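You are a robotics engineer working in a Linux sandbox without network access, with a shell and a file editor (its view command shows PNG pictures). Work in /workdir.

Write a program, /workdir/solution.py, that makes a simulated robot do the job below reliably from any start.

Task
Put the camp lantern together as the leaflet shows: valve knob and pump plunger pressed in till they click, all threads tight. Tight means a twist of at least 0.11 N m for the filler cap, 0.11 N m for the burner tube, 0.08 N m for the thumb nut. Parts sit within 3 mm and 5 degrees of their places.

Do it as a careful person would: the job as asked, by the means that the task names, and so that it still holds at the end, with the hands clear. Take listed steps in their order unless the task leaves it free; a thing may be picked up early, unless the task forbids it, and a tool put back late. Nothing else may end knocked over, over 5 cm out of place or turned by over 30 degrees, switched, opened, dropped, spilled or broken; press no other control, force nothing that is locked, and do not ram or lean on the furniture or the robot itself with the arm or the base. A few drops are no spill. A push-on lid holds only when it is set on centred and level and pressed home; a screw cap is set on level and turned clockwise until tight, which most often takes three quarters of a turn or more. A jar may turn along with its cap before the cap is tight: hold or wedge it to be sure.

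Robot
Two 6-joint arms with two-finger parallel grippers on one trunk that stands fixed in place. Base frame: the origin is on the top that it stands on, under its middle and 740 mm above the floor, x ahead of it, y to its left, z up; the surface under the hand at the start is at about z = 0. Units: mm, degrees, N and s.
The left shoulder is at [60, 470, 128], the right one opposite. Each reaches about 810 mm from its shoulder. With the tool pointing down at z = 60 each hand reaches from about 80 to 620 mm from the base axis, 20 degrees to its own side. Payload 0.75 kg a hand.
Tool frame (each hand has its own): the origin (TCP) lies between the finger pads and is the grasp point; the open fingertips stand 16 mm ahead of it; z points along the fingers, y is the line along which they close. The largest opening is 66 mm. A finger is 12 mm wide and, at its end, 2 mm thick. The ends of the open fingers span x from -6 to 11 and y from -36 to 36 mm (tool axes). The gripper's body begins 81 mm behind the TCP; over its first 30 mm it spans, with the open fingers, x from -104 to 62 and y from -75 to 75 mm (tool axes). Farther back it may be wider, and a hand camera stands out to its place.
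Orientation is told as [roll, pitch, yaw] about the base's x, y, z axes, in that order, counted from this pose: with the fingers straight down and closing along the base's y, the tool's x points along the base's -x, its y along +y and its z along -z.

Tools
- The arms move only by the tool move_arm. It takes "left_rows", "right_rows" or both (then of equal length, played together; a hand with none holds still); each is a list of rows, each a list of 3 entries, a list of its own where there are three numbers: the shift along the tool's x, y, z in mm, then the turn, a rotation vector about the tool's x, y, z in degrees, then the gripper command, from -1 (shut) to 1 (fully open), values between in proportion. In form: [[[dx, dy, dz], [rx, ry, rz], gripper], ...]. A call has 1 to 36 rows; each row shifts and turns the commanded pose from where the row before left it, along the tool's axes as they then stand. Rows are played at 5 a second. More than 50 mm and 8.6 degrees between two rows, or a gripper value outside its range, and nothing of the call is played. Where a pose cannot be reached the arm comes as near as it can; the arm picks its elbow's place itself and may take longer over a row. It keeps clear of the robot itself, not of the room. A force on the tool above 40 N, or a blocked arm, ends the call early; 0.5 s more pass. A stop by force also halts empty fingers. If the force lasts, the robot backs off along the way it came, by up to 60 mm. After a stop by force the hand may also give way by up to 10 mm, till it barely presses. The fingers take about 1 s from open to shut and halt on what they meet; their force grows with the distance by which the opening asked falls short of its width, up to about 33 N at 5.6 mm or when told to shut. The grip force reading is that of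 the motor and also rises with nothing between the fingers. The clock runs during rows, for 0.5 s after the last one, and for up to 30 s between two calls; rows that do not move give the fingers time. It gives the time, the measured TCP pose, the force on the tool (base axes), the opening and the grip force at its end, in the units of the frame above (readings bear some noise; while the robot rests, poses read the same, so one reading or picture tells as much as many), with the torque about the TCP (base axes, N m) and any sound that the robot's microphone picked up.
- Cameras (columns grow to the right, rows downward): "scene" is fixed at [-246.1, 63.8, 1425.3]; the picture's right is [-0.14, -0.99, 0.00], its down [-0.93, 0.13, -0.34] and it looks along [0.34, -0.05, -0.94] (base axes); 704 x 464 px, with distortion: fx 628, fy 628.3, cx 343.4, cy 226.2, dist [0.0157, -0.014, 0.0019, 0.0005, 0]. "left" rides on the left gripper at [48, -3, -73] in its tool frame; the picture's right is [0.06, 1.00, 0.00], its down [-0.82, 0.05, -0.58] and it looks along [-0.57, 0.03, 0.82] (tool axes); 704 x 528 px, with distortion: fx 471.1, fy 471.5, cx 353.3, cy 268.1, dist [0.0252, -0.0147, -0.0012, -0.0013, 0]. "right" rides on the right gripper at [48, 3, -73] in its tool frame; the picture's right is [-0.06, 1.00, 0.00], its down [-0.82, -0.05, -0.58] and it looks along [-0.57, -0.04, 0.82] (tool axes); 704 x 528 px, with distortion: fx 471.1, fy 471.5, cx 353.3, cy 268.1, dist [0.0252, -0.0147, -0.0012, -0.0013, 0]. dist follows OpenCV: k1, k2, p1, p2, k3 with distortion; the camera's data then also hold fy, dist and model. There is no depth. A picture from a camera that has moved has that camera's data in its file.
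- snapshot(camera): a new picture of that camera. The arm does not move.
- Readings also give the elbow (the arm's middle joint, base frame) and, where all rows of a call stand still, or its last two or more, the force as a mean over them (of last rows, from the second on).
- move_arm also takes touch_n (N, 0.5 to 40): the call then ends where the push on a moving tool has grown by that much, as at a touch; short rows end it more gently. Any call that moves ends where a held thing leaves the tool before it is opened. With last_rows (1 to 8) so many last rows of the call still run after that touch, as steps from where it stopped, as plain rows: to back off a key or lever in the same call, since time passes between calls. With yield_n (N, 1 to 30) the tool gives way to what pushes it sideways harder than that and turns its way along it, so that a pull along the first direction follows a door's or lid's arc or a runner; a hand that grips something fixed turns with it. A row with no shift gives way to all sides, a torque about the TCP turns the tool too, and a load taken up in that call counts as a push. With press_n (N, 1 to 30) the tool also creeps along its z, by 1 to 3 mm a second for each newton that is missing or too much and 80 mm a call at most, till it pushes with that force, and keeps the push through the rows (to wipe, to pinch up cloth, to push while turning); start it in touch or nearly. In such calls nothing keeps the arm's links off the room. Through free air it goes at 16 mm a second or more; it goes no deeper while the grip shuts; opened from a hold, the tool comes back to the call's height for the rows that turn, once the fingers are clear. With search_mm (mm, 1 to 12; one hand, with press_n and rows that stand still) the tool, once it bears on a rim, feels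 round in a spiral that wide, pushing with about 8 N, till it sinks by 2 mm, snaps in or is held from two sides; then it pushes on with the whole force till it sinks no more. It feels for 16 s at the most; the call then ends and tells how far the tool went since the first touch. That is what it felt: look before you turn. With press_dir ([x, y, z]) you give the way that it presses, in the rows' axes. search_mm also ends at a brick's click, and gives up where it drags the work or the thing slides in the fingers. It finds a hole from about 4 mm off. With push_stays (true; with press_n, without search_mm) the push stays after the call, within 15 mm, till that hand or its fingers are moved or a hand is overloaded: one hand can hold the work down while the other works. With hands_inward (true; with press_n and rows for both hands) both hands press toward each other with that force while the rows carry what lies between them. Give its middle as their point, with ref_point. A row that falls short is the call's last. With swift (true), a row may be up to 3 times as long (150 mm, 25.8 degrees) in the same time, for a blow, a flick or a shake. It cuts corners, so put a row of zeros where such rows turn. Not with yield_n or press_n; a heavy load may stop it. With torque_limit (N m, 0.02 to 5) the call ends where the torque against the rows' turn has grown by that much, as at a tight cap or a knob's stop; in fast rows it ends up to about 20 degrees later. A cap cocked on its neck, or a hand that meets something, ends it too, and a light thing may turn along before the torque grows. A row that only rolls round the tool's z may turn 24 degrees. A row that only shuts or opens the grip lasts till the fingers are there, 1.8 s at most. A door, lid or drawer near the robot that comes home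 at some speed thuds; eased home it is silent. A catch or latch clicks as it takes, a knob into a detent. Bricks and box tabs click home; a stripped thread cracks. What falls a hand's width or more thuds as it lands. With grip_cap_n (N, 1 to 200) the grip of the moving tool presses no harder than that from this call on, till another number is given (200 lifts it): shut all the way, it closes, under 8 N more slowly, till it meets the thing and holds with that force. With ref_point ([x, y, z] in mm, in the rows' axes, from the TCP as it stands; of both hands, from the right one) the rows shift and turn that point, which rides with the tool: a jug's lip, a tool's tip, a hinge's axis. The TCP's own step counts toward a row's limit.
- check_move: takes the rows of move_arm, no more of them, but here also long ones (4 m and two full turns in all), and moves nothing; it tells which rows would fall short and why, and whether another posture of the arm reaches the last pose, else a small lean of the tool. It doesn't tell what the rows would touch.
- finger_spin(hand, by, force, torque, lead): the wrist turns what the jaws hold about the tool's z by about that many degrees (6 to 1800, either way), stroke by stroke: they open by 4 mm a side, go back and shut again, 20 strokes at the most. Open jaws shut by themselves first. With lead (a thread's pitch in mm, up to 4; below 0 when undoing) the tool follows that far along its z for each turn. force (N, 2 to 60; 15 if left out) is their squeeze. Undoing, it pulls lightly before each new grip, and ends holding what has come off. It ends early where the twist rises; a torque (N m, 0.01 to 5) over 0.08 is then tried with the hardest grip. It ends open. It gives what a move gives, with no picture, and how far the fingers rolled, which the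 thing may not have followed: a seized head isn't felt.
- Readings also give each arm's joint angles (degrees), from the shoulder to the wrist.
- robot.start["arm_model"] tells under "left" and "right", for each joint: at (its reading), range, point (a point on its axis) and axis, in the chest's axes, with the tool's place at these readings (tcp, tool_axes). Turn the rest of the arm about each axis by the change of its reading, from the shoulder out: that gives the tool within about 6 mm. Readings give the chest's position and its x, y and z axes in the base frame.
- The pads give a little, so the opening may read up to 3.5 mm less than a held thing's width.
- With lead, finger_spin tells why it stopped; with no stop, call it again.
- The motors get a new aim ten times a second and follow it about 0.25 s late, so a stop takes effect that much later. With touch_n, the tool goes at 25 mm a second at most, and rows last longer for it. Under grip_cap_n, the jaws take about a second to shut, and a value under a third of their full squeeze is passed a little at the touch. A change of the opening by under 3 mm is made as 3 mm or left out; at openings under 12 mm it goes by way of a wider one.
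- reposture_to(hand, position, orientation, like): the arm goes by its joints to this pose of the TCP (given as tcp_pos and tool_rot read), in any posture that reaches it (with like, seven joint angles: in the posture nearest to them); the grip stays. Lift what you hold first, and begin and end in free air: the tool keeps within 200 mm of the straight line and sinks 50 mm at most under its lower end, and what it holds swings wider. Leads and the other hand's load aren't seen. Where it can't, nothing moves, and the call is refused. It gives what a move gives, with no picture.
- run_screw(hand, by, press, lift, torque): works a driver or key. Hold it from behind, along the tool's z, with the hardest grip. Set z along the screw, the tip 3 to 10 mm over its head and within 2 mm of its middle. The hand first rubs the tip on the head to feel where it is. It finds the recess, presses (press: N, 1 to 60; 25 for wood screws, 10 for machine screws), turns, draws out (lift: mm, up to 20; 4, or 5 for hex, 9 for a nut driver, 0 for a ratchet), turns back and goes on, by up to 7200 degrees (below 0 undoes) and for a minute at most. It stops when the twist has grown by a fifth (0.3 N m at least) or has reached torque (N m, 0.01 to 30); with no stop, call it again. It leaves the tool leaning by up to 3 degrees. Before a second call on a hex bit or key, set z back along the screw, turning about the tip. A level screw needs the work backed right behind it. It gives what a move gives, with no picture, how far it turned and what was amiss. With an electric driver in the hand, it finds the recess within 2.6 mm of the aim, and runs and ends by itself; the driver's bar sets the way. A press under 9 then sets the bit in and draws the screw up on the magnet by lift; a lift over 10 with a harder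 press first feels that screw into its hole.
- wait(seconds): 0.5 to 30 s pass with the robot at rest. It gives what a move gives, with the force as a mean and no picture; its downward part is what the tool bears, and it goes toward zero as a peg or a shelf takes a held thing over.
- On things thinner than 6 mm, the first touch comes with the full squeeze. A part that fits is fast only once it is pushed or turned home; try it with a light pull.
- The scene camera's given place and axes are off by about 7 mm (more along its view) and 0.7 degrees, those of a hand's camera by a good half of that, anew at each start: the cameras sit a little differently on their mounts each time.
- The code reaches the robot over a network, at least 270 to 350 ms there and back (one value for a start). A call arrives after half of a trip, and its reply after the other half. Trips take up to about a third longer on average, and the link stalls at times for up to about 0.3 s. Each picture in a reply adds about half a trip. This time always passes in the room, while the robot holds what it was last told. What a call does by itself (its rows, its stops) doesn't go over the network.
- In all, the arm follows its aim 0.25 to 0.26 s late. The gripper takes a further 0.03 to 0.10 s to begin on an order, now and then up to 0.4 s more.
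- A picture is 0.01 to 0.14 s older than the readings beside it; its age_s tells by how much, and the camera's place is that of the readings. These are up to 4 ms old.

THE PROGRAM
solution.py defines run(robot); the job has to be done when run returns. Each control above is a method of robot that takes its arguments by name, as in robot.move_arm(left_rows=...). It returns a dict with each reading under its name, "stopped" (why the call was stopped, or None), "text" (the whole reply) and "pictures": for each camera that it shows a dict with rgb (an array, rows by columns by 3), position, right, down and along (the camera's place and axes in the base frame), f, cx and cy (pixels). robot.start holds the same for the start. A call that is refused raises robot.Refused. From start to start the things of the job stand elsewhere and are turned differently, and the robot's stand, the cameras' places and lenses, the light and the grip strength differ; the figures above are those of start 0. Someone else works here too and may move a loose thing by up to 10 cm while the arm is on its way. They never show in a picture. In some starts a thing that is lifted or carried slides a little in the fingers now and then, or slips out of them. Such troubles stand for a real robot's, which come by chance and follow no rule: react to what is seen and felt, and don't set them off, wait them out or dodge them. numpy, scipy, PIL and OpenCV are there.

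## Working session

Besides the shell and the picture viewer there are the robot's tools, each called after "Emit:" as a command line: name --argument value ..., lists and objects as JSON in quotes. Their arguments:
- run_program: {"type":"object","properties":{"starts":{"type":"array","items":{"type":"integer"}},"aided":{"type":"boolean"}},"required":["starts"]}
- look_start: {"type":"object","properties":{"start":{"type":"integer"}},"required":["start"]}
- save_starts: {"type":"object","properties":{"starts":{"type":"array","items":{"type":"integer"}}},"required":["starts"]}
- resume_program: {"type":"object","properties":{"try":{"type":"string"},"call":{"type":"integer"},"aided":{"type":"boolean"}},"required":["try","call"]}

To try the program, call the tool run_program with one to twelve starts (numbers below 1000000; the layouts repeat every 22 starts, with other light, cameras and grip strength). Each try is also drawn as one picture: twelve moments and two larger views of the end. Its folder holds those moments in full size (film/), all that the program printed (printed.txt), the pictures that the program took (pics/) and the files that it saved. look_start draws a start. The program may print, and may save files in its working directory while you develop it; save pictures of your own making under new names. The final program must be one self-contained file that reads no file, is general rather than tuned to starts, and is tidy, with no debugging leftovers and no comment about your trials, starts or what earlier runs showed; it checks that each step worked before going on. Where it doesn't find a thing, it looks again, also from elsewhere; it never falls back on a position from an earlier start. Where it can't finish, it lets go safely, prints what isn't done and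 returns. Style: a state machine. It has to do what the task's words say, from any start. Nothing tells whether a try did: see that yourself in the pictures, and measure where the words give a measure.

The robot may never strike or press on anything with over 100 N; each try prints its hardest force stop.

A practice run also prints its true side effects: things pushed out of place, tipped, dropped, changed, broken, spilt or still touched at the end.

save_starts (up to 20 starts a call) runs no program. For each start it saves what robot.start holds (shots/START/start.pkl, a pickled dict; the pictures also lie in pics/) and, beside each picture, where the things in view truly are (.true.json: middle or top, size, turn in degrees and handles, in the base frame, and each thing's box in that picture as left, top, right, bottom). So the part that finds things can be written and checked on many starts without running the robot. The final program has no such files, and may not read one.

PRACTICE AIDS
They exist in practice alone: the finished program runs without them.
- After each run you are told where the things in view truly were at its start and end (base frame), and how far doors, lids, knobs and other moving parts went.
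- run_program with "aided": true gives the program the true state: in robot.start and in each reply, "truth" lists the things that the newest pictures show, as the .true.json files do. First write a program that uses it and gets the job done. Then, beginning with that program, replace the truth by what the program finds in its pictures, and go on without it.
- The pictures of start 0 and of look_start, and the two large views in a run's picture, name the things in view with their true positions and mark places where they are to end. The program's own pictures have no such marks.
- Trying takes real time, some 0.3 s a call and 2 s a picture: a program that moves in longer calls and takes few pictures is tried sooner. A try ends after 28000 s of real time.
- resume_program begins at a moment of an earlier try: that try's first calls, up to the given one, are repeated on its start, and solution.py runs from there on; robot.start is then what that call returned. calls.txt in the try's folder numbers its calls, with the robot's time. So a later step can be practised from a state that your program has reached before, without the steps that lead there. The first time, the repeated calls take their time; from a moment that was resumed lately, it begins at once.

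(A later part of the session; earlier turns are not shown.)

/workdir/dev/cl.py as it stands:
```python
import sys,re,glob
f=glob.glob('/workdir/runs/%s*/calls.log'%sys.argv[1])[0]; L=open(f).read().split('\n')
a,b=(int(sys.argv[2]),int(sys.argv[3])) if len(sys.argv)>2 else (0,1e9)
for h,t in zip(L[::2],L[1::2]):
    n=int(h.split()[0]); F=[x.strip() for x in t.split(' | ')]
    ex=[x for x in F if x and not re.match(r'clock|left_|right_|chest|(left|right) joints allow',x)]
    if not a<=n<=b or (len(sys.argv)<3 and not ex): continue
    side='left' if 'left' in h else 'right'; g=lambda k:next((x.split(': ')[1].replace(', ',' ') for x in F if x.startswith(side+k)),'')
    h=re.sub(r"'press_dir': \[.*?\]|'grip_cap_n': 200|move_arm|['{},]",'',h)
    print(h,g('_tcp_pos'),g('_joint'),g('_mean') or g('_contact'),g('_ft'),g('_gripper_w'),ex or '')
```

```bash
cd /workdir; sed -n 120,231p src/20_shapes.py; sed -n 1,100p src/80_plan.py
```

```text
        points = np.array([(x, y, self.height) for x in xs for y in ys])
        return points, np.tile(Z, (len(points), 1)), np.full(len(points), self.colour)

    def corners(self):
        return np.array(list(itertools.product(*np.outer(self.half, (-1, 1)), (0, self.height))))

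    def hides(self, eye, points):
        return np.zeros(len(points), bool)

    def distance(self, points):
        out = np.c_[abs(points[:, :2]) - self.half, points[:, 2] - self.height]
        return norm(np.maximum(out, 0), axis=1) + np.minimum(out.max(1), 0)


def circle(radius, spacing):
    return np.linspace(0, 2 * np.pi, max(8, int(2 * np.pi * radius / spacing)), endpoint=False)


class Shape:
    """The solids that make up one thing, in its own frame with the origin under its middle."""

    def __init__(self, radius, height, *solids, clear=False, either_way=False):
        self.radius, self.height, self.solids = radius, height, solids
        self.clear, self.either_way = clear, either_way
        self.middle = Z * height / 2
        self.bound = np.hypot(radius, height / 2)
        faces = [solid.faces(max(4.0, radius / 7)) for solid in solids]
        self.skin, self.normals, self.colours = (np.concatenate(part) for part in zip(*faces))
        self.flat = isinstance(solids[0], Plate)
        self.hull = np.vstack([self.skin[::2]] + [solid.corners() for solid in solids])

    def edges(self, eye, spacing):
        found = [solid.edges(eye, spacing) for solid in self.solids]
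        points, directions = (np.vstack(part) for part in zip(*found))
        seen = ~self.hides(eye, points)
        return points[seen], directions[seen]

    def hides(self, eye, points):
        return np.any([solid.hides(eye, points) for solid in self.solids], axis=0)

    def distance(self, points):
        return np.min([solid.distance(points) for solid in self.solids], axis=0)

    def rim_distance(self, points):
        """For a board, how far outside its rim points are, seen from above."""
        return (abs(points[:, :2]) - self.solids[0].half).max(1)

    def outer_distance(self, points):
        """A lower bound on the distance from the cylinder that holds the shape."""
        return np.maximum(norm(points[:, :2], axis=1) - self.radius,
                          abs(points[:, 2] - self.height / 2) - self.height / 2)


# Colour letters: Green, bLue, Brass, Red, Steel or white, Dark, wOod, leaTher, "-" for any.
PUMP_HOLE, FILLER_NECK, VALVE_STEM = (53, 0), (-53, 0), (0, -54)
SHAPES = {
    "tank": Shape(
        75, 140,
        Lathe([(0, 0), (75, 0), (75, 61), (73, 66.5), (69.4, 70), (25, 70), (25, 75), (22.5, 77),
               (9, 77), (9, 112), (4, 112), (4, 139), (3, 140), (0, 140)],
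              "-GGGGGGGBBBBB", soft=(2, 3, 6, 10, 11, 12)),
        Lathe([(0, 70), (9.8, 70), (9.8, 81.5), (8.5, 83), (7.2, 83), (0, 83)], "-BBB-",
              soft=(2, 3), at=FILLER_NECK),
        Lathe([(0, 70), (4, 70), (4, 83), (3, 84), (0, 84)], "-BBB", soft=(2, 3), at=VALVE_STEM),
        Lathe([(8, 70.1), (7.6, 70.1), (0, 70.1)], "-D", at=PUMP_HOLE)),
    "pump plunger": Shape(
        11, 75,
        Lathe([(0, 0), (5.6, 0), (7, 1.8), (7, 11.3), (3, 11.3), (3, 47.7), (7, 47.7), (7, 57),
               (11, 57), (11, 73.5), (9.5, 75), (0, 75)], "TTTTSSSDDDD", soft=(1, 2, 9, 10))),
    "valve knob": Shape(
        13, 20, Lathe([(0, 0), (13, 0), (13, 18), (11, 20), (0, 20)], "RRRR")),
    "filler cap": Shape(
        15, 19, Lathe([(0, 0), (15, 0), (15, 17), (13, 19), (0, 19)], "BBBB")),
    "steel collar": Shape(
        28, 42, Lathe([(25.3, 1), (25.3, 0), (28, 0), (28, 42), (25.3, 42), (25.3, 1)], "-SSS-"),
        either_way=True),
    "burner pan": Shape(
        56, 14,
        Lathe([(4.6, 0), (56, 0), (56, 11.5), (53.6, 11.5), (53.6, 2.5), (40, 2.5), (40, 6), (38, 6),
               (38, 2.5), (14, 2.5), (14, 14), (4.6, 14), (4.6, 1)], "SSSSSSSSSSS-", soft=(6, 8))),
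    "burner tube": Shape(
        12, 130,
        Lathe([(0, 0), (12, 0), (12, 20), (7, 20), (7, 83.5), (5.3, 86), (3.2, 86), (3.2, 129),
               (2, 130), (0, 130)], "BBBBBBBBB", soft=(5, 6, 7, 8))),
    "mesh mantle": Shape(
        17, 45,
        Lathe([(7.5, 1), (7.5, 0), (14, 0), (17, 8), (17, 37), (14, 45), (7.5, 45), (7.5, 1)],
              "-SSSSS-", soft=(3, 4)), either_way=True),
    "lantern globe": Shape(
        44, 100, Lathe([(41, 0), (44, 0), (44, 100), (41, 100), (41, 1)], "----"),
        clear=True, either_way=True),
    "globe guard": Shape(
        51, 94,
        Lathe([(47.7, 81), (47.7, 80), (51, 80), (51, 94), (47.7, 94), (47.7, 81)], "-SSSS"),
        Lathe([(47.7, 0), (51, 0), (51, 14), (47.7, 14), (47.7, 1)], "SSSS"), either_way=True),
    "lantern hood": Shape(
        64, 25,
        Lathe([(3.8, 0), (64, 0), (64, 3), (26, 11), (26, 22), (23, 25), (3.8, 25), (3.8, 1)],
              "-GGGGG-", soft=(1,))),
    "thumb nut": Shape(
        12, 25,
        Lathe([(0, 0), (12, 0), (12, 15), (10.8, 20), (7.5, 23.6), (3.5, 25), (0, 25)], "BBBBBB",
              soft=(3, 4, 5))),
    "plunger stand": Shape(
        13.5, 18, Lathe([(7.6, 0), (13.5, 0), (13.5, 18), (7.6, 18), (7.6, 1)], "OOO-")),
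    "green board": Shape(156, 6, Plate(220, 220, 6, "G")),
    "blue board": Shape(209, 6, Plate(290, 300, 6, "L")),
}
FITTINGS = Shape(75, 84, *SHAPES["tank"].solids[1:])
TUBE_PEG = Lathe([(0, 0), (4, 0), (4, 7), (4, 14), (0, 14)], "OOOO")


# ---------------------------------------------------------------------- planning

@dataclass
class Part:
    """How a part is handled. Places are told in the tank's frame."""
    name: str
    seat: tuple             # where its origin ends up
    gate: float             # the height of its origin where it starts to be a close fit
    grips: tuple            # (height, width, distance from the axis) of each place to hold it
    side_grips: tuple = ()  # the same for taking it up when it lies
    squeeze: float = 200
    clicks: bool = False
    twist: float = 0.0      # N m to which its thread is tightened
    foot: tuple = ()        # a wider grip for the last of that twist


TANK = Part("tank", (0, 0, 0), 0, ((94, 18, 0),))
LEAFLET = [
    Part("pump plunger", (*PUMP_HOLE, 15.5), 70, ((69, 22, 0),), ((32, 6, 0), (21, 6, 0), (6, 14, 0), (63, 22, 0)), clicks=True),
    Part("valve knob", (*VALVE_STEM, 70), 84, ((13, 26, 0),), ((9, 26, 0),), clicks=True),
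    Part("filler cap", (*FILLER_NECK, 70.5), 83, ((13, 30, 0),), ((8, 30, 0),), twist=0.11),
    Part("steel collar", (0, 0, 70), 77, ((34, 56, 0),), ((18, 56, 0),), squeeze=15),
    Part("burner pan", (0, 0, 112), 140, ((13.5, 28, 0),)),
    Part("burner tube", (0, 0, 126), 140, ((72, 14, 0),), ((10, 24, 0), (38, 14, 0)), twist=0.11,
         foot=(10, 24, 0)),
    Part("mesh mantle", (0, 0, 146), 212, ((34, 34, 0),), ((15, 34, 0), (22, 34, 0)), squeeze=6),
    Part("lantern globe", (0, 0, 116), 121, ((93, 3, 42.5), (93, 3, -42.5))),
    Part("globe guard", (0, 0, 116), 124, ((95, 3.3, 49.3), (95, 3.3, -49.3))),
    Part("lantern hood", (0, 0, 216), 256, ((22, 52, 0),)),
    Part("thumb nut", (0, 0, 241), 256, ((12, 24, 0),), ((8, 24, 0),), twist=0.08),
]
SPINS = np.array([turn(Z * spin) for spin in range(0, 360, 15)])


@dataclass
class Hold:
    """A way to hold a part: the tool's pose in the part's frame."""
    frame: np.ndarray
    width: float
    cost: float = 0.0

    @property
    def opening(self):
        return min(max(self.width + 12, 20), Arm.OPEN)


@dataclass
class Stance:
    """A tool pose at which a part is taken or left, with the ways in and out of it."""
    tool: np.ndarray
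    raised: np.ndarray
    backed: np.ndarray
    cost: float


@dataclass
class Leg:
    """One carry: to the part's seat, to a rest, or to the other hand."""
    part: Part
    arm: Arm
    hold: Hold
    cost: float
    rest: np.ndarray = None
    onward: "Leg" = None


def tilt_of(frame):
    return angle_between(frame[:3, 2], Z)


def levelled(frame):
    """The same pose of a round part, spun about its axis till its y is level."""
    return frame @ turn(Z * np.arctan2(frame[2, 1], frame[2, 0]) / RAD)


def grounded(shape, rotation):
    """A shape's pose when it is turned some way and touches the table with its middle over the origin."""
    frame = pose(rot=rotation[:3, :3]) @ pose(-shape.middle)
    return pose(-Z * carry(frame, shape.hull)[:, 2].min()) @ frame


@functools.cache
def on_its_side(shape):
    """A shape lying at the origin, tipped so that it rests on both of its ends."""
    return min((grounded(shape, turn(Y * tilt)) for tilt in range(80, 101)),
               key=lambda frame: carry(frame, shape.middle)[2])


def lying_pose(shape, spot, heading):
    return pose(spot) @ turn(Z * heading) @ on_its_side(shape)


def standing(frame):
    """The pose upright on the table that is nearest to a given one."""
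    return pose(frame[:3, 3] * [1, 1, 0], (swing(frame[:3, 2], Z) @ frame)[:3, :3])


def strain(joints):
    """How awkward a posture is."""
    return (max(0, 55 - joints[2]) / 12 + max(0, joints[4] - 108) / 8 + max(0, 40 - joints[4]) / 8
```

```bash
cd /workdir; python dev/cl.py 029_start71 578 586 | cut -c1-330; echo; python dev/cl.py 029_start72 549 554 | cut -c1-330
```

```text
578  right_rows: 6  [303.5 -98.4 144.4] [43.9 1.5 0.0 116.6 52.3 38.8 -79.1] [-8.6 -6.8 0.1] [0.05 -0.17 -0.21] 36.0 
579  right_rows: 2  [302.0 -96.3 144.1] [44.2 1.6 0.0 116.6 52.7 38.7 -79.3] [1.6 -0.5 5.8] [-0.09 0.16 0.22] 36.0 
580  right_rows: 2  [301.9 -97.1 142.1] [44.2 1.7 0.0 116.8 52.6 38.5 -79.0] [-0.5 1.3 2.8] [0.02 -0.14 -0.11] 36.0 
581  right_rows: 2  [301.6 -98.6 140.3] [44.1 1.7 0.0 117.1 52.5 38.6 -79.0] [1.0 1.3 3.6] [0.05 0.05 -0.06] 36.0 
582  right_rows: 3  [303.3 -99.4 140.1] [43.8 1.8 0.0 117.1 53.0 38.5 -79.6] [1.69 1.83 3.78] [-0.06 -0.29 -0.11] 26.9 
583  right_rows: 15  [301.8 -101.1 137.7] [51.5 -2.6 0.0 122.5 35.1 20.7 -45.4] [8.8 3.6 0.3] [-0.2 0.24 0.4] 26.4 
584  right_rows: 3  [301.8 -101.5 137.3] [51.5 -2.6 0.0 122.6 35.0 20.7 -45.4] [-0.37 -1.33 -0.52] [-0.09 0.24 0.12] 32.3 
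585  right_rows: 10  [268.8 -174.8 216.5] [46.4 -23.3 0.0 126.4 25.5 37.5 -35.1] [5.4 7.7 -0.2] [0.21 -0.15 -0.13] 32.3 
586  right_rows: 3  [268.3 -175.3 216.5] [46.4 -23.4 0.0 126.3 25.5 37.8 -35.1] [-2.41 -2.07 -2.97] [0.18 -0.18 -0.1] 65.9 

549  right_rows: 2  [333.7 -109.2 140.5] [38.4 5.5 0.0 112.1 52.6 45.2 -83.2] [-2.5 -1.3 1.8] [0.05 -0.18 -0.21] 36.1 
550  right_rows: 2  [333.7 -109.8 140.1] [38.3 5.5 0.0 112.1 52.6 45.4 -83.0] [0.6 0.8 1.7] [0.03 -0.17 -0.13] 36.1 
551  right_rows: 3  [334.0 -110.0 140.0] [38.3 5.5 0.0 112.2 52.8 45.4 -83.5] [-0.28 1.18 3.02] [-0.15 -0.26 -0.2] 26.2 
552  right_rows: 20  [332.4 -110.0 138.9] [48.6 -1.0 0.0 120.1 29.0 20.5 -36.0] [6.2 6.3 1.1] [-0.15 0.1 0.23] 23.2 
553  right_rows: 3  [332.5 -110.0 139.0] [48.6 -1.1 0.0 120.1 28.9 20.5 -35.9] [-1.22 -0.81 -0.14] [0.0 0.02 -0.02] 31.9 
554  right_rows: 10  [293.3 -181.8 216.7] [44.5 -21.8 0.0 125.0 21.0 36.0 -28.1] [6.1 7.3 0.3] [0.18 -0.16 -0.11] 31.9 
```

```bash
cd /workdir; awk '$1>=585 && $1<=735' runs/029_start73/log.txt | grep -Ev "route|post|sink|   try" | sed -E 's/^ *//; s/ +/ /g' | cut -c1-190 | head -90
```

```text
591 983s snug (0.11 0.11 0.17 0.10 0.22 0.10 0.05 0.09 0.10 -0.05 0.04 0.04) False ()
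591 983s == tighten burner tube 1053s
592 986s stroke 1666.44 False 0.05 0.03 ()
592 986s == tighten burner tube 1057s
598 995s track burner tube 1 (0.75 0.75) (1.47 3.65)
598 995s regrip [0.0 0.2 -0.0 0.3] [318.0, -91.0] z[126.0, 256.0] y-156.0 t0 [318.0, -91.0] z[0.0, 140.0] y-79.0 t0
604 1005s gripped 12.80 [0.2 0.6 1.3 -0.4 -0.6 0.1]
605 1008s stroke 1707.57 True -0.09 0.03 ()
605 1008s == snug burner tube 1074s
614 1017s snug (0.03 0.15 0.05 0.06 0.04 0.13 -0.01 -0.06 0.03) False ()
614 1017s == tighten burner tube 1085s
615 1021s stroke 1967.03 False 0.02 0.03 ()
615 1021s == tighten burner tube 1088s
621 1029s track burner tube 1 (0.75 0.75) (1.40 3.69)
621 1029s regrip [-0.0 0.2 0.1 0.3] [318.0, -88.0] z[126.0, 256.0] y-159.0 t0 [318.0, -88.0] z[0.0, 140.0] y-82.0 t0
628 1041s gripped 12.80 [0.3 0.6 1.7 -0.5 -0.5 -0.2]
629 1044s stroke 2054.77 True -0.00 0.03 ()
629 1044s == snug burner tube 1109s
641 1057s snug (0.06 0.04 0.06 0.07 0.06 0.04 0.11 0.02 0.07 0.03 0.05 0.05) False ()
641 1057s == tighten burner tube 1123s
642 1059s stroke 2267.06 False 0.05 0.03 ()
642 1059s == tighten burner tube 1126s
648 1068s track burner tube 1 (0.06 0.08) (1.75 3.73)
648 1068s track burner tube 4 (0.08 0.21) (1.44 3.82)
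648 1068s !! TROUBLE the lantern is not where it was
648 1068s == recover burner tube 1140s
651 1076s == plan burner tube 1147s
658 1094s search tank 3 False [294.0, -113.0] z[0.0, 140.0] y-53.0 t0
659 1099s search tank 0 False [294.0, -113.0] z[0.0, 140.0] y-53.0 t0
692 1154s search tank 16 False [294.0, -113.0] z[0.0, 140.0] y-53.0 t0
692 1154s !! TROUBLE the tank is not to be seen
692 1154s == recover burner tube 1212s
692 1154s == plan burner tube 1212s
699 1173s search tank 3 False [294.0, -113.0] z[0.0, 140.0] y-53.0 t0
702 1183s search tank 1 True [294.0, -113.0] z[0.0, 140.0] y-53.0 t0
702 1183s leg burner tube right 0.38 [-0.0 0.0 79.0 0.0 180.0 0.0] rest False
702 1183s == approach burner tube 1231s
705 1190s track burner tube 1 (0.02) (1.00)
705 1190s track burner tube 4 (0.04) (0.97)
705 1190s == plan burner tube 1236s
711 1201s search burner tube 3 True [294.0, -113.0] z[126.0, 256.0] y-131.0 t0
711 1201s leg burner tube right 1.03 [-0.0 0.0 79.0 0.0 180.0 0.0] rest False
711 1201s == approach burner tube 1250s
713 1208s track burner tube 1 (0.35) (0.52)
713 1208s track burner tube 4 (0.44) (0.52)
713 1208s == pick burner tube 1255s
715 1211s track burner tube 1 (0.35) (0.53)
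715 1211s track burner tube 4 (0.36) (0.53)
715 1211s !! TROUBLE it is gone from under the hand
715 1211s == recover burner tube 1259s
718 1218s == plan burner tube 1264s
724 1230s search burner tube 3 True [294.0, -113.0] z[126.0, 256.0] y-131.0 t0
724 1230s leg burner tube right 1.02 [-0.0 0.0 79.0 0.0 180.0 0.0] rest False
724 1230s == approach burner tube 1287s
726 1240s track burner tube 1 (0.40) (0.52)
726 1240s track burner tube 4 (0.46) (0.51)
726 1240s == pick burner tube 1293s
728 1243s track burner tube 1 (0.42) (0.50)
728 1243s track burner tube 4 (0.42) (0.50)
732 1249s !! TROUBLE the right arm fell short: stopped in row 2 (right hand): the force on the tool passed its limit at 40 N (the readings are from after the stop); the commanded pose is now
732 1249s == recover burner tube 1302s
735 1255s == plan burner tube 1306s
735 1255s leg burner tube right 1.68 [-0.0 0.0 79.0 0.0 180.0 0.0] rest False
735 1255s == approach burner tube 1306s
```

```bash
cd /workdir; awk '$1>=500 && $1<=592' runs/029_start73/log.txt | grep -E "snug|stroke|regrip|gripped" | grep -v "==" | sed -E 's/^ *//; s/ +/ /g' | cut -c1-190; python dev/cl.py 029_start73 577 592 | cut -c1-200;  python dev/cl.py 029_start73 629 648 | cut -c1-200
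```

```text
508 845s stroke 147.24 False 0.02 0.03 ()
514 854s regrip [-0.4 0.6 3.4 0.2] [322.0, -99.0] z[129.0, 259.0] y76.0 t0 [322.0, -99.0] z[0.0, 140.0] y-68.0 t0
525 871s gripped 12.80 [0.5 0.5 -0.7 -0.0 0.3 0.5]
526 876s stroke 445.80 False 0.03 0.03 ()
532 884s regrip [-0.2 -0.1 2.2 0.3] [322.0, -99.0] z[128.0, 258.0] y140.0 t0 [322.0, -99.0] z[0.0, 140.0] y-68.0 t0
538 896s gripped 12.80 [0.6 0.3 -2.2 -0.0 0.2 0.0]
539 901s stroke 744.38 False 0.03 0.03 ()
545 909s regrip [-0.2 0.4 1.2 0.2] [322.0, -98.0] z[127.0, 257.0] y-158.0 t0 [322.0, -98.0] z[0.0, 140.0] y-68.0 t0
548 916s gripped 12.80 [0.2 0.4 1.6 -0.5 -0.2 -0.1]
549 921s stroke 1042.73 False 0.07 0.03 ()
555 930s regrip [-0.1 0.3 -0.1 0.2] [322.0, -98.0] z[126.0, 256.0] y-98.0 t0 [322.0, -98.0] z[0.0, 140.0] y-68.0 t0
559 938s gripped 12.80 [1.1 0.3 1.2 -0.4 -0.2 0.1]
560 940s stroke 1093.54 True -0.16 0.03 ()
567 948s snug (0.08 0.16 0.13 0.12 0.01 0.05 0.06) False ()
568 952s stroke 1345.89 False 0.04 0.03 ()
574 960s regrip [-0.3 0.8 0.1 1.3] [317.0, -94.0] z[126.0, 256.0] y-148.0 t0 [318.0, -94.0] z[0.0, 140.0] y-74.0 t0
578 968s gripped 12.80 [0.0 1.1 -0.7 0.2 -0.1 0.2]
579 970s stroke 1375.89 True -0.16 0.03 ()
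591 983s snug (0.11 0.11 0.17 0.10 0.22 0.10 0.05 0.09 0.10 -0.05 0.04 0.04) False ()
592 986s stroke 1666.44 False 0.05 0.03 ()
577  right_rows: 5  [317.1 -87.5 205.2] [56.9 19.7 0.0 67.6 -1.9 91.5 -147.5] [9.6 17.3 6.3] [-0.34 0.16 -0.06] 25.9 
578  right_rows: 3  [317.8 -88.2 205.4] [56.8 19.4 0.0 68.0 -1.9 91.2 -147.7] [9.62 15.32 4.97] [-0.47 0.15 0.0] 12.8 
579  right_rows: 21  press_n: 3  torque_limit: 0.1 [317.8 -88.4 205.4] [56.8 19.3 0.0 68.2 -2.0 91.0 -138.9] [-4.1 -5.4 -0.3] [0.35 -0.16 -0.15] 12.8 ['stopped in row 3 (right hand): the torque grew b
580  right_rows: 1  press_n: 3  [318.3 -88.4 205.4] [56.8 19.3 0.0 68.2 -2.1 90.9 -130.6] [6.1 8.7 9.6] [-0.34 0.27 0.12] 12.8 
581  right_rows: 1  press_n: 3  [318.6 -88.7 205.0] [56.8 19.2 0.0 68.4 -2.1 90.7 -120.6] [7.8 11.4 12.4] [-0.36 0.28 0.12] 12.8 
582  right_rows: 1  press_n: 3  [318.1 -88.9 205.0] [56.8 19.2 0.0 68.4 -2.0 90.8 -110.8] [-1.5 -3.1 -0.6] [0.1 -0.02 0.2] 12.8 
583  right_rows: 1  press_n: 3  [318.7 -89.3 205.2] [56.7 19.2 0.0 68.4 -2.2 90.8 -100.7] [2.8 3.0 6.9] [-0.04 0.13 0.13] 12.8 
584  right_rows: 1  press_n: 3  [318.8 -89.8 204.9] [56.7 19.1 0.0 68.6 -2.3 90.7 -90.7] [0.3 -2.5 1.4] [0.11 -0.15 0.25] 12.8 
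585  right_rows: 1  press_n: 3  [319.3 -90.7 204.7] [56.7 18.9 0.0 68.8 -2.4 90.6 -80.6] [6.4 7.8 13.9] [-0.42 0.43 0.11] 12.5 
586  right_rows: 1  press_n: 3  [320.5 -91.7 204.7] [56.5 18.9 0.0 68.9 -2.5 90.5 -70.4] [3.2 -0.4 11.2] [0.05 0.04 0.08] 11.8 
587  right_rows: 1  press_n: 3  [320.5 -92.0 205.1] [56.5 18.8 0.0 68.9 -2.5 90.5 -60.5] [2.6 -0.5 11.1] [0.08 0.06 0.12] 10.9 
588  right_rows: 1  press_n: 3  [320.5 -92.1 205.5] [56.5 18.8 0.0 69.0 -2.4 90.5 -50.7] [-0.8 -5.0 9.7] [0.04 0.11 0.13] 9.9 
589  right_rows: 1  press_n: 3  [322.0 -92.6 205.2] [56.3 18.7 0.0 69.0 -2.4 90.3 -40.2] [0.5 -1.1 -0.2] [0.32 -0.14 -0.01] 0.0 ['stopped in row 1 (right hand): the held thing left the tool; the comma
590  right_rows: 1  press_n: 3  [322.5 -93.1 205.2] [56.3 18.7 0.0 69.0 -2.6 90.4 -31.2] [1.5 1.7 6.0] [0.1 -0.08 0.07] 0.0 
591  right_rows: 1  press_n: 3  [322.5 -93.4 205.2] [56.3 18.7 0.0 69.1 -2.6 90.4 -20.8] [4.6 6.3 11.4] [-0.19 0.12 0.06] 0.0 
592  right_rows: 12  press_n: 3  torque_limit: 0.1 [316.1 -86.1 200.0] [57.0 18.6 0.0 70.2 -1.7 88.5 149.7] [0.7 8.0 5.0] [-0.15 0.04 0.04] 0.0 
629  right_rows: 21  press_n: 3  torque_limit: 0.1 [324.8 -89.4 203.6] [56.6 20.3 0.0 67.0 -3.3 91.6 -60.9] [-0.8 -5.8 -3.2] [0.37 -0.1 0.02] 0.0 ['stopped in row 8 (right hand): the held thing left t
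630  right_rows: 1  press_n: 3  [324.7 -89.5 203.5] [56.6 20.3 0.0 67.0 -3.3 91.6 -51.9] [6.9 9.0 11.6] [-0.25 0.14 0.07] 0.0 
631  right_rows: 1  press_n: 3  [324.6 -89.5 203.5] [56.6 20.3 0.0 67.0 -3.2 91.6 -41.8] [-2.8 -7.7 -1.8] [0.37 -0.25 0.09] 0.0 
632  right_rows: 1  press_n: 3  [323.0 -88.3 203.4] [56.7 20.3 0.0 67.0 -2.9 91.6 -31.8] [0.5 0.7 5.1] [0.04 -0.06 0.09] 0.0 
633  right_rows: 1  press_n: 3  [322.6 -88.1 203.3] [56.7 20.3 0.0 67.0 -2.8 91.6 -21.7] [3.3 3.5 6.9] [-0.11 -0.06 0.09] 0.0 
634  right_rows: 1  press_n: 3  [322.7 -87.6 203.1] [56.7 20.2 0.0 67.3 -2.8 91.2 -11.6] [4.1 6.4 11.6] [-0.01 0.0 0.09] 0.0 
635  right_rows: 1  press_n: 3  [320.9 -86.9 202.8] [56.8 20.1 0.0 67.4 -2.5 91.2 -2.0] [-2.2 -1.4 2.1] [0.04 -0.18 0.07] 0.0 
636  right_rows: 1  press_n: 3  [319.5 -85.7 202.2] [57.1 20.1 0.0 67.5 -2.6 91.0 8.1] [3.5 8.9 13.2] [-0.26 0.13 0.12] 0.0 
637  right_rows: 1  press_n: 3  [319.2 -85.6 202.1] [57.1 20.1 0.0 67.6 -2.6 91.0 18.1] [-0.1 3.9 6.5] [-0.03 -0.18 0.05] 0.0 
638  right_rows: 1  press_n: 3  [318.7 -85.2 202.1] [57.1 20.1 0.0 67.6 -2.4 90.9 28.0] [-0.5 5.9 9.2] [-0.42 -0.07 0.08] 0.0 
639  right_rows: 1  press_n: 3  [317.9 -84.5 201.2] [57.1 20.1 0.0 67.8 -2.1 90.6 38.3] [0.6 9.9 10.5] [-0.36 -0.06 0.04] 0.0 
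640  right_rows: 1  press_n: 3  [317.3 -84.0 199.5] [57.3 20.0 0.0 68.1 -2.4 90.3 48.4] [-1.6 2.7 6.6] [0.04 -0.07 0.08] 0.0 
641  right_rows: 1  press_n: 3  [316.9 -83.5 199.5] [57.3 20.0 0.0 68.2 -2.2 90.3 58.1] [0.0 8.9 8.6] [-0.43 -0.02 0.06] 0.0 
642  right_rows: 7  press_n: 3  torque_limit: 0.1 [318.6 -81.2 197.1] [57.4 20.0 0.0 68.7 -2.3 88.9 150.3] [5.9 14.9 11.9] [-0.42 0.32 0.03] 0.0 
643  right_rows: 1  [318.8 -84.5 197.4] [57.1 20.0 0.0 68.6 -2.4 89.7 150.7] [-4.9 -2.0 -7.7] [0.24 -0.19 0.04] 0.0 
644  right_rows: 3  [317.9 -84.7 197.8] [57.1 20.0 0.0 68.5 -2.0 90.0 150.6] [-4.86 -1.43 -5.57] [0.28 -0.14 0.07] 22.4 
645  right_rows: 5  [319.5 -91.1 227.8] [56.7 20.0 0.0 62.8 -2.7 96.3 150.6] [-9.7 -13.4 -9.0] [0.37 -0.18 0.03] 22.1 
646  right_rows: 14  [314.7 -85.6 236.7] [57.5 19.7 0.0 61.5 -2.3 96.7 -148.7] [-5.4 0.3 9.9] [0.31 -0.17 -0.11] 25.6 
647 snapshot camera: right      
648 snapshot camera: left      
```

```bash
cd /workdir; sed -n 1,316p src/70_arm.py
```

```text
# -------------------------------------------------------------------------- arms

class Trouble(Exception):
    """Something did not go as planned; the job lets go safely, looks again and retries."""


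class Arm:
    """Moves one arm to true poses and takes its pictures."""

    OPEN = 66.0
    # How far a joint's command has to lead its reading before friction lets it move down or up.
    SLACK = np.array([[-0.25, -2.1, -0.8, -0.25, -0.25, -0.3], [0.25, -0.25, 0.1, 0.25, 0.35, 0.3]])
    SHOULDER = np.eye(6)[1]
    RELUCTANCE = np.array([1.5, 5, 2, 1, 1, 0.2])      # fine moves spare the joints with much slack

    def __init__(self, robot, world, chain):
        self.robot, self.world, self.chain, self.side = robot, world, chain, chain.side
        self.world.joints[chain] = chain.solve(read_pose(robot.start, self.side))
        self.aim = self.joints + self.SLACK.mean(0)
        self.asked = self.world.openings[chain] = self.OPEN
        self.twist, self.drag, self.dice = 0.0, [0.05], np.random.default_rng(0)
        self.squeeze, self.other, self.heard, self.touching = 200, None, [], False
        own = np.sign(chain.shoulder[1])
        self.park = chain.solve(hand_pose([250, own * 370, 290], yaw=-own * 30, pitch=-15))

    @property
    def joints(self):
        return self.world.joints[self.chain]

    @property
    def opening(self):
        return self.world.openings[self.chain]

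    @property
    def lead(self):
        return self.aim - self.joints

    @property
    def roll(self):
        """The last joint's angle, counted clockwise as seen from behind the hand."""
        return self.joints[5] * self.chain.signs[5]

    @property
    def tool(self):
        return self.world.where(self.chain)

    @property
    def held(self):
        return next(iter(self.world.riding_on(self.chain)), None)

    @property
    def clicked(self):
        return any(re.search("snap|click", sound) for sound in self.heard)

    @property
    def net_twist(self):
        """The twist about the tool's z beyond the wrist's own friction."""
        return self.twist - np.median(self.drag)

    def order(self, control, **arguments):
        """Call one of the robot's controls and take in its readings."""
        try:
            reply = getattr(self.robot, control)(**arguments)
        except self.robot.Refused as refusal:
            raise Trouble(f"the robot refused a call: {refusal}") from refusal
        self.world.joints = {chain: chain.solve(read_pose(reply, chain.side), stretch=True)
                             for chain in self.world.slots}
        self.world.openings = {chain: reply[chain.side + "_gripper_width"] for chain in self.world.slots}
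        self.twist = read_pose(reply, self.side)[:3, 2] @ -np.array(reply[self.side + "_ft_torque"])
        self.heard += re.findall(r"heard: (.*)", reply["text"])
        if "commanded pose is now the measured one" in reply["text"]:
            self.aim = self.joints
        return reply

    def play(self, steps, **options):
        """Play rows that are given as steps along the tool's axes, with the present grip."""
        grip = float(np.clip(self.asked / 33 - 1, -1, 1))
        rows = [[step[:3].tolist(), step[3:].tolist(), grip] for step in steps]
        return self.order("move_arm", **{self.side + "_rows": rows}, grip_cap_n=self.squeeze, **options)

    def rest(self, rows, **options):
        return self.play([np.zeros(6)] * rows, **options)

    def command(self, aims, rest=0):
        """Take the motors' command through some joint angles."""
        for first in range(0, len(aims), 32):
            before, some = self.joints, aims[first:first + 32]
            poses = [self.chain.links(aim)[0] for aim in [self.aim, *some]]
            steps = [step_of(inverse(a) @ b) for a, b in zip(poses, poses[1:])]
            self.aim = some[-1]
            reply = self.play(steps + [np.zeros(6)] * rest * (first + 32 >= len(aims)))
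            if reply["stopped"] or abs(self.lead).max() > 7:
                self.aim, self.touching = self.joints + np.clip(self.lead, *self.SLACK), False
                raise Trouble(f"the {self.side} arm fell short: {reply['stopped'] or 'out of reach'}")
            if not self.touching:
                # The command cannot be read, but a joint that has just moved far trails it by a known lead.
                moved, last = self.joints - before, some[-1] - some[-min(4, len(some))]
                sliding = (abs(moved) > 2) & (moved * last > 0) & (abs(last) > 0.5)
                self.aim = self.joints + np.where(sliding, np.where(moved > 0, self.SLACK[1], self.SLACK[0]),
                                                  np.clip(self.lead, *self.SLACK))

    def follow(self, waypoints, speed=1.0, rest=0):
        """Go through joint waypoints, easing in and out, and ahead of friction."""
        corners = np.array([self.joints, *waypoints])
        marks = np.linspace(0, len(waypoints), 8 * len(waypoints) + 1)
        fine = along(np.arange(len(corners)), corners, marks)
        poses = [self.chain.links(joints)[0] for joints in fine]
        steps = np.array([step_of(inverse(a) @ b) for a, b in zip(poses, poses[1:])])
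        effort = np.r_[0, np.cumsum(np.maximum(norm(steps[:, :3], axis=1) / 36,
                                               norm(steps[:, 3:], axis=1) / 7) + 1e-6)] / speed
        pace = [min(1, 0.35 * k, 0.35 * (count + 1 - k))
                for count in [int(np.ceil(effort[-1])) + 2] for k in range(1, count + 1)]
        path = along(effort, fine, np.cumsum(pace) / sum(pace) * effort[-1])
        aims, lead = [], self.lead
        for change, joints in zip(np.diff([self.joints, *path], axis=0), path):
            lead = np.clip(lead + np.clip(4 * np.ptp(self.SLACK, axis=0) * change, -0.8, 0.8), *self.SLACK)
            aims.append(joints + lead)
        self.command(aims, rest)
        self.world.drift(self.chain)

    def joints_for(self, tool):
        joints = self.chain.joints_for(tool, margin=1.5)
        if joints is None:
            raise Trouble(f"the {self.side} arm cannot reach a pose")
        return joints

    def slide(self, tool, speed=0.5, rest=1):
        """Move the tool along a straight line."""
        start = self.tool
        step = step_of(inverse(start) @ tool)
        count = 1 + int(norm(step[:3]) / 15)
        self.follow([self.joints_for(start @ motion(step * k / count)) for k in range(1, count + 1)],
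                    speed, rest)

    def point_slopes(self, point):
        """How a point that rides with the tool moves and turns with each joint."""
        return adjoint(pose(-point)) @ self.chain.tool_slopes(self.joints)[:, 6:12]

    def settle(self, tool, point=(0, 0, 0), within=0.8, tries=8):
        """Nudge the joints through their slack till a point of the tool is in place."""
        weights = np.array([2, 2, 0.7, 2, 2, 0.7]) * ([1, 1, 0, 1, 1, 1] if self.touching else 1)
        for _ in range(tries):
            here = carry(self.tool, point)
            miss = np.r_[carry(tool, point) - here, step_of(tool @ inverse(self.tool))[3:]]
            if (norm(miss[:2]) < within and abs(miss[2]) < 1 + 2 * within
                    and norm(miss[3:] * [1, 1, 0.5]) < 0.5 + within):
                return
            slopes = self.point_slopes(here) * weights[:, None]
            short = np.linalg.solve(slopes.T @ slopes + np.diag(self.RELUCTANCE ** 2), slopes.T @ (miss * weights))
            slack = np.where(short > 0, self.SLACK[1], self.SLACK[0]) - self.lead
            step = 0.9 * short + 0.55 * slack * ramp(abs(short), 0.02, 0.14) * (not self.touching)
            self.command([self.aim + step / 2, self.aim + step])

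    def over(self, tool, height):
        """The pose from which the shoulder alone sinks by some height to a given pose."""
        reach = norm((tool[:3, 3] - self.chain.shoulder)[:2])
        return self.chain.tool(self.joints_for(tool) - self.SHOULDER * height / reach / RAD)

    def sink(self, tool, point=(0, 0, 0)):
        """Lower a point of the tool to its place, or till it bears on something.

        The shoulder takes it down in steps that keep the push small, and the wrist steers.
        """
        stalls = 0
        if not self.touching:
            self.command([self.aim + self.SHOULDER * max(0, self.SLACK[1, 1] - self.lead[1] - 0.2)])
            self.touching, stalls = True, -3
        while stalls < 3:
            here = carry(self.tool, point)
            miss = carry(tool, point) - here
            if miss[2] > -0.7:
                return
            slopes = self.point_slopes(here)
            step = self.SHOULDER * -2.2 / slopes[2, 1]
            wrist = slopes[:2, 3:5]
            step[3:5] = np.linalg.solve(wrist.T @ wrist + np.eye(2), wrist.T @ (0.6 * miss[:2]))
            self.command([self.aim + step / 2, self.aim + step])
            stalls = stalls + 1 if here[2] - carry(self.tool, point)[2] < 0.7 else 0
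            log("      sink", carry(self.tool, point) - carry(tool, point), stalls)

    def route(self, goal, room):
        """Joint waypoints to a goal: raised at the shoulder to stay clear, or else by some detour."""
        @functools.cache
        def gap(*joints):
            return room.clearance(self.chain, self.chain.tool(np.array(joints)), self.opening, self.held)

        def clear(care, *way):
            """Whether a way has room, of which less is asked near its tight ends."""
            return all(gap(*joints) > min(20 * care, *(gap(*end) - 3 + care * (2 + 0.6 * apart(joints, end))
                                                       for end in (self.joints, goal)))
                       for a, b in zip(way, way[1:]) for joints in np.linspace(b, a, 2 + int(apart(a, b) / 2)))

        def raised(joints, by):
            return joints - self.SHOULDER * min(by, joints[1] - self.chain.low[1] - 2)

        arcs = [[raised(self.joints, up), raised(goal, down), goal]
                for up, down in sorted(itertools.product((0, 5, 11, 19, 30), repeat=2), key=sum)]
        for cares, effort in (((1, 0.7), 150), ((0.45,), 300), ((0.15,), 900)):
            way = next((arc for care in cares for arc in arcs if clear(care, self.joints, *arc)), None)
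            way = way or self.detour(goal, functools.partial(clear, cares[-1]), effort)
            log("route", self.side, cares, way and len(way), any(way is arc for arc in arcs))
            if way:
                return way
        raise Trouble(f"no clear way for the {self.side} arm")

    def detour(self, goal, clear, effort):
        """Waypoints found by growing two random trees of clear ways together, or None."""
        low = np.maximum(np.minimum(self.joints, goal) - [12, 35, 20, 25, 25, 45], self.chain.low + 2)
        high = np.minimum(np.maximum(self.joints, goal) + [12, 3, 25, 25, 25, 45], self.chain.high - 1)
        trees = [[self.joints]], [[goal]]

        def grow(tree, toward, most):
            way = min(tree, key=lambda way: apart(way[-1], toward))
            step = way[-1] + (toward - way[-1]) * min(1, most / apart(way[-1], toward))
            if clear(way[-1], step):
                tree.append(way + [step])
            return tree[-1][-1] is step

        for own, other in [trees, trees[::-1]] * effort:
            if grow(own, self.dice.uniform(low, high), 7) and grow(other, own[-1][-1], np.inf):
                ahead, way = trees[0][-1][1:] + trees[1][-1][-2::-1], [self.joints]
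                while ahead:
                    farthest = next((k for k in range(len(ahead) - 1, 0, -1) if clear(way[-1], ahead[k])), 0)
                    way, ahead = way + [ahead[farthest]], ahead[farthest + 1:]
                return way[1:]
        return None

    def skin(self, tool=None, opening=None):
        """Points spread over the hand and the forearm, as they are or at another pose."""
        tool = self.tool if tool is None else tool
        elbow, wrist = self.chain.forearm(tool)
        sleeve = [(FOREARM_RADIUS * np.cos(angle), FOREARM_RADIUS * np.sin(angle), along_it)
                  for angle in circle(FOREARM_RADIUS, 30) for along_it in np.linspace(0, self.chain.fore, 11)]
        return np.vstack([carry(tool, hand_skin(self.opening if opening is None else opening)),
                          carry(pose(elbow) @ swing(Z, wrist - elbow), sleeve)])

    def heading_to(self, spot):
        x, y, _ = spot - self.chain.shoulder
        return np.arctan2(y, x) / RAD

    def travel(self, goal, rest=1):
        if abs(goal - self.joints).max() > 2.5:
            room = Room(self.world, extra=self.other.skin())
            self.follow(self.route(goal, room), 0.7 if self.held else 1.0, rest)

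    def withdraw(self, shift, speed=0.5):
        """Move straight by a shift, or by as much of it as is in reach."""
        goals = (pose(shift * share) @ self.tool for share in np.linspace(1, 0.1, 10))
        goal = next((goal for goal in goals if self.chain.joints_for(goal, margin=2) is not None), None)
        if goal is not None:
            self.slide(goal, speed)

    def lift(self, height):
        """Rise straight, and once more where a load has kept the soft arm down."""
        goal = self.tool[2, 3] + height
        self.withdraw(Z * height, 0.4)
        if goal - self.tool[2, 3] > 6:
            self.withdraw(Z * (goal - self.tool[2, 3]), 0.4)

    def haul(self, tool):
        """Draw something heavy over the table in short stretches, as far toward a pose as it goes."""
        stalls = 0
        while stalls < 3:
            before, step = self.tool, step_of(inverse(self.tool) @ tool)
            length = norm(step * [1, 1, 1, 2, 2, 2])
            if length < 6:
                return
            with contextlib.suppress(Trouble):      # the joints' friction alone can set off the force stop
                self.slide(before @ motion(step * min(1, 25 / length)), 0.15, rest=0)
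            stalls += norm(step_of(inverse(self.tool) @ tool) * [1, 1, 1, 2, 2, 2]) > length - 2
            log("haul", step_of(inverse(self.tool) @ tool), stalls)

    def set_fingers(self, opening, squeeze=200):
        self.asked, self.squeeze = opening, squeeze
        self.rest(3)

    def press(self, force, seconds=1.6, roll=0.0, **options):
        """Creep straight down till the push has grown to force, rolling the wrist meanwhile."""
        links, rows = self.chain.links, round(5 * seconds)
        lower = self.joints_for(pose(-Z * 5) @ self.tool) - self.joints
        down = Z if roll else unit((inverse(links(self.aim)[0]) @ links(self.aim + lower)[0])[:3, 3])
        self.aim, self.touching = None, True
        reply = self.play([np.r_[0, 0, 0, 0, 0, roll / rows]] * rows, press_n=force, press_dir=down.tolist(),
                          **options)
        if self.aim is None:
            self.aim = self.joints + self.SLACK.mean(0) + [0, 0.9, 0, 0, 0, 0] + lower * force / 3.5
        return reply

    def ease(self):
        """Take back the push that stays after bearing on something."""
        if self.touching:
            self.command([self.joints + self.SLACK.mean(0)])
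        self.touching = False

    def roll_to(self, angle):
        by = (angle - self.roll) * self.chain.signs[5]
        count = 1 + int(abs(by) / 22)
        self.command([self.aim + np.r_[np.zeros(5), by * k / count] for k in range(1, count + 1)])
        self.drag.append(abs(self.twist))

    def look(self):
        reply = self.robot.snapshot(camera=self.side)
        self.heard += re.findall(r"heard: (.*)", reply["text"])
        return View(reply["pictures"][self.side], self.chain, self.world.joints, self.world.openings)


def apart(a, b):
    """How far two postures are from each other, in degrees weighted by how much they move the hand."""
    return norm((a - b) * [1, 1, 1, 0.5, 0.5, 0.3]) + 1e-9


def along(marks, rows, wanted):
    """Rows interpolated at other marks."""
    return np.array([np.interp(wanted, marks, column) for column in rows.T]).T
```

```bash
cd /workdir; awk '$1>=800 && $1<=946' runs/029_start74/log.txt | grep -Ev "route|post|sink|   try|pivot| track " | sed -E 's/^ *//; s/ +/ /g' | cut -c1-190 | head -70
```

```text
808 1376s aligned [-0.0 -0.5] [1.0 0.8 8.6 4.4] [350.0, -107.0] z[120.0, 228.0] y-53.0 t4
815 1388s lowered [0.7 2.1 3.3 4.5]
817 1388s entered [2.3 2.7 3.9 4.3] [350.0, -106.0] z[115.0, 223.0] y-52.0 t4 [349.0, -112.0] z[0.0, 140.0] y71.0 t0
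831 1408s aligned [-1.3 0.5] [-2.2 -0.9 9.3 3.8] [347.0, -110.0] z[120.0, 228.0] y-53.0 t4
840 1421s aligned [-0.3 0.2] [-1.3 -1.3 10.0 3.3] [347.0, -110.0] z[121.0, 228.0] y-53.0 t3
850 1437s lowered [-0.8 -0.2 3.7 4.0]
852 1437s entered [0.9 -0.3 4.7 4.3] [348.0, -107.0] z[115.0, 222.0] y-51.0 t4 [349.0, -112.0] z[0.0, 140.0] y71.0 t0
860 1449s aligned [-0.7 0.1] [-2.0 1.0 7.7 3.3] [346.0, -106.0] z[119.0, 224.0] y-53.0 t2
865 1458s lowered [-1.7 0.8 4.6 3.6]
867 1458s entered [-0.7 2.3 4.6 3.5] [347.0, -106.0] z[116.0, 222.0] y-52.0 t3 [349.0, -112.0] z[0.0, 140.0] y71.0 t0
879 1476s aligned [-0.9 -0.4] [0.6 -1.4 9.1 2.6] [349.0, -111.0] z[121.0, 226.0] y-53.0 t3
889 1490s aligned [0.6 0.3] [2.0 -0.7 8.7 2.5] [349.0, -110.0] z[121.0, 225.0] y-53.0 t2
896 1502s lowered [2.2 0.4 3.9 2.7]
898 1502s entered [2.4 -0.0 4.0 2.8] [350.0, -109.0] z[116.0, 220.0] y-53.0 t3 [349.0, -112.0] z[0.0, 140.0] y71.0 t0
902 1509s !! TROUBLE it does not go on
902 1509s == recover lantern globe 1582s
905 1519s == plan lantern globe 1590s
910 1536s search tank 2 False [349.0, -112.0] z[0.0, 140.0] y71.0 t0
911 1541s search tank 0 False [349.0, -112.0] z[0.0, 140.0] y71.0 t0
946 1603s search tank 17 False [349.0, -112.0] z[0.0, 140.0] y71.0 t0
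946 1603s !! TROUBLE the tank is not to be seen
946 1603s == recover lantern globe 1674s
```

```bash
cd /workdir; awk '$1>=95 && $1<=420' runs/029_start82/log.txt | grep -Ev "route|post|sink|   try|pivot| track |aligned" | sed -E 's/^ *//; s/ +/ /g; s/pump plunger/pp/' | cut -c1-170 | head -90
```

```text
110 215s lowered [-0.3 0.2 55.3 1.0]
112 215s entered [-0.4 0.1 55.1 1.5] [360.0, -114.0] z[70.0, 145.0] y14.0 t1 [309.0, -100.0] z[0.0, 140.0] y-25.0 t0
128 236s lowered [1.6 0.4 54.9 1.9]
130 236s entered [1.7 0.2 54.9 1.9] [363.0, -114.0] z[70.0, 145.0] y14.0 t2 [309.0, -100.0] z[0.0, 140.0] y-25.0 t0
148 260s lowered [-1.4 -1.5 54.9 1.6]
150 260s entered [-1.9 -1.1 54.5 2.4] [359.0, -115.0] z[70.0, 146.0] y14.0 t2 [309.0, -100.0] z[0.0, 140.0] y-25.0 t0
167 283s lowered [-1.2 1.3 55.0 2.6]
169 283s entered [-1.4 0.3 54.8 2.6] [361.0, -113.0] z[70.0, 146.0] y14.0 t2 [309.0, -100.0] z[0.0, 140.0] y-25.0 t0
183 303s lowered [1.9 -0.7 56.0 2.2]
185 303s entered [2.1 -0.3 55.3 2.6] [364.0, -114.0] z[70.0, 146.0] y14.0 t2 [309.0, -100.0] z[0.0, 140.0] y-25.0 t0
189 308s !! TROUBLE it does not go on
189 308s == recover pp 448s
191 312s == plan pp 452s
198 329s search tank 3 True [309.0, -100.0] z[0.0, 140.0] y-25.0 t0
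198 329s == deliver pp 467s
199 329s == carry pp 469s
201 341s == insert pp 476s
217 360s lowered [0.1 -0.2 55.0 1.0]
219 360s entered [-0.9 -0.2 54.7 2.3] [362.0, -99.0] z[70.0, 146.0] y22.0 t2 [309.0, -100.0] z[0.0, 140.0] y-25.0 t0
255 405s lowered [0.5 -0.1 55.6 1.8]
257 405s entered [0.5 0.0 54.9 2.2] [364.0, -100.0] z[70.0, 146.0] y20.0 t2 [309.0, -100.0] z[0.0, 140.0] y-25.0 t0
274 428s lowered [-0.3 1.6 54.9 1.5]
276 428s entered [-0.1 0.6 54.6 1.6] [363.0, -98.0] z[70.0, 145.0] y22.0 t1 [309.0, -100.0] z[0.0, 140.0] y-25.0 t0
295 453s lowered [-0.1 -1.7 54.6 1.8]
297 453s entered [-0.6 -1.2 54.7 2.1] [363.0, -101.0] z[70.0, 145.0] y22.0 t2 [309.0, -100.0] z[0.0, 140.0] y-25.0 t0
323 487s lowered [-1.0 0.2 55.0 2.4]
325 487s entered [-1.7 0.1 55.0 2.9] [362.0, -99.0] z[70.0, 146.0] y20.0 t3 [309.0, -100.0] z[0.0, 140.0] y-24.0 t0
341 509s lowered [2.1 0.1 54.7 2.8]
343 509s entered [1.4 0.1 54.9 3.4] [366.0, -99.0] z[70.0, 146.0] y22.0 t3 [309.0, -100.0] z[0.0, 140.0] y-24.0 t0
347 514s !! TROUBLE it does not go on
347 514s == recover pp 657s
349 518s == plan pp 660s
356 535s search tank 3 True [309.0, -100.0] z[0.0, 140.0] y-24.0 t0
356 535s == unload pp 676s
356 535s == set_down pp 676s
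368 554s set down [0.1 0.7 0.8 -0.3 -0.7 -0.0]
373 562s == plan pp 695s
373 562s leg pp right 1.19 [-0.0 0.0 76.0 0.0 180.0 0.0] rest False
373 562s == approach pp 695s
375 565s == pick pp 697s
379 572s gripped 20.50 [0.5 0.6 0.0 -0.0 0.2 -0.7]
380 574s == deliver pp 703s
381 574s == carry pp 704s
383 583s == insert pp 710s
400 603s lowered [-0.4 -0.3 48.9 0.9]
402 603s entered [-0.7 -0.5 48.8 1.3] [358.0, -122.0] z[64.0, 139.0] y-38.0 t0 [309.0, -100.0] z[0.0, 140.0] y-24.0 t0
408 615s inserted [-0.0 -0.1 0.1 0.4] [358.0, -121.0] z[16.0, 91.0] y-34.0 t1 [309.0, -100.0] z[0.0, 140.0] y-24.0 t0
408 615s == leave pp 741s
412 622s == push_home pp 745s
418 635s 10 [0.1 1.5 16.4] ()
419 639s sound (snap)
419 639s 20 [0.5 1.1 15.5] (snap)
```

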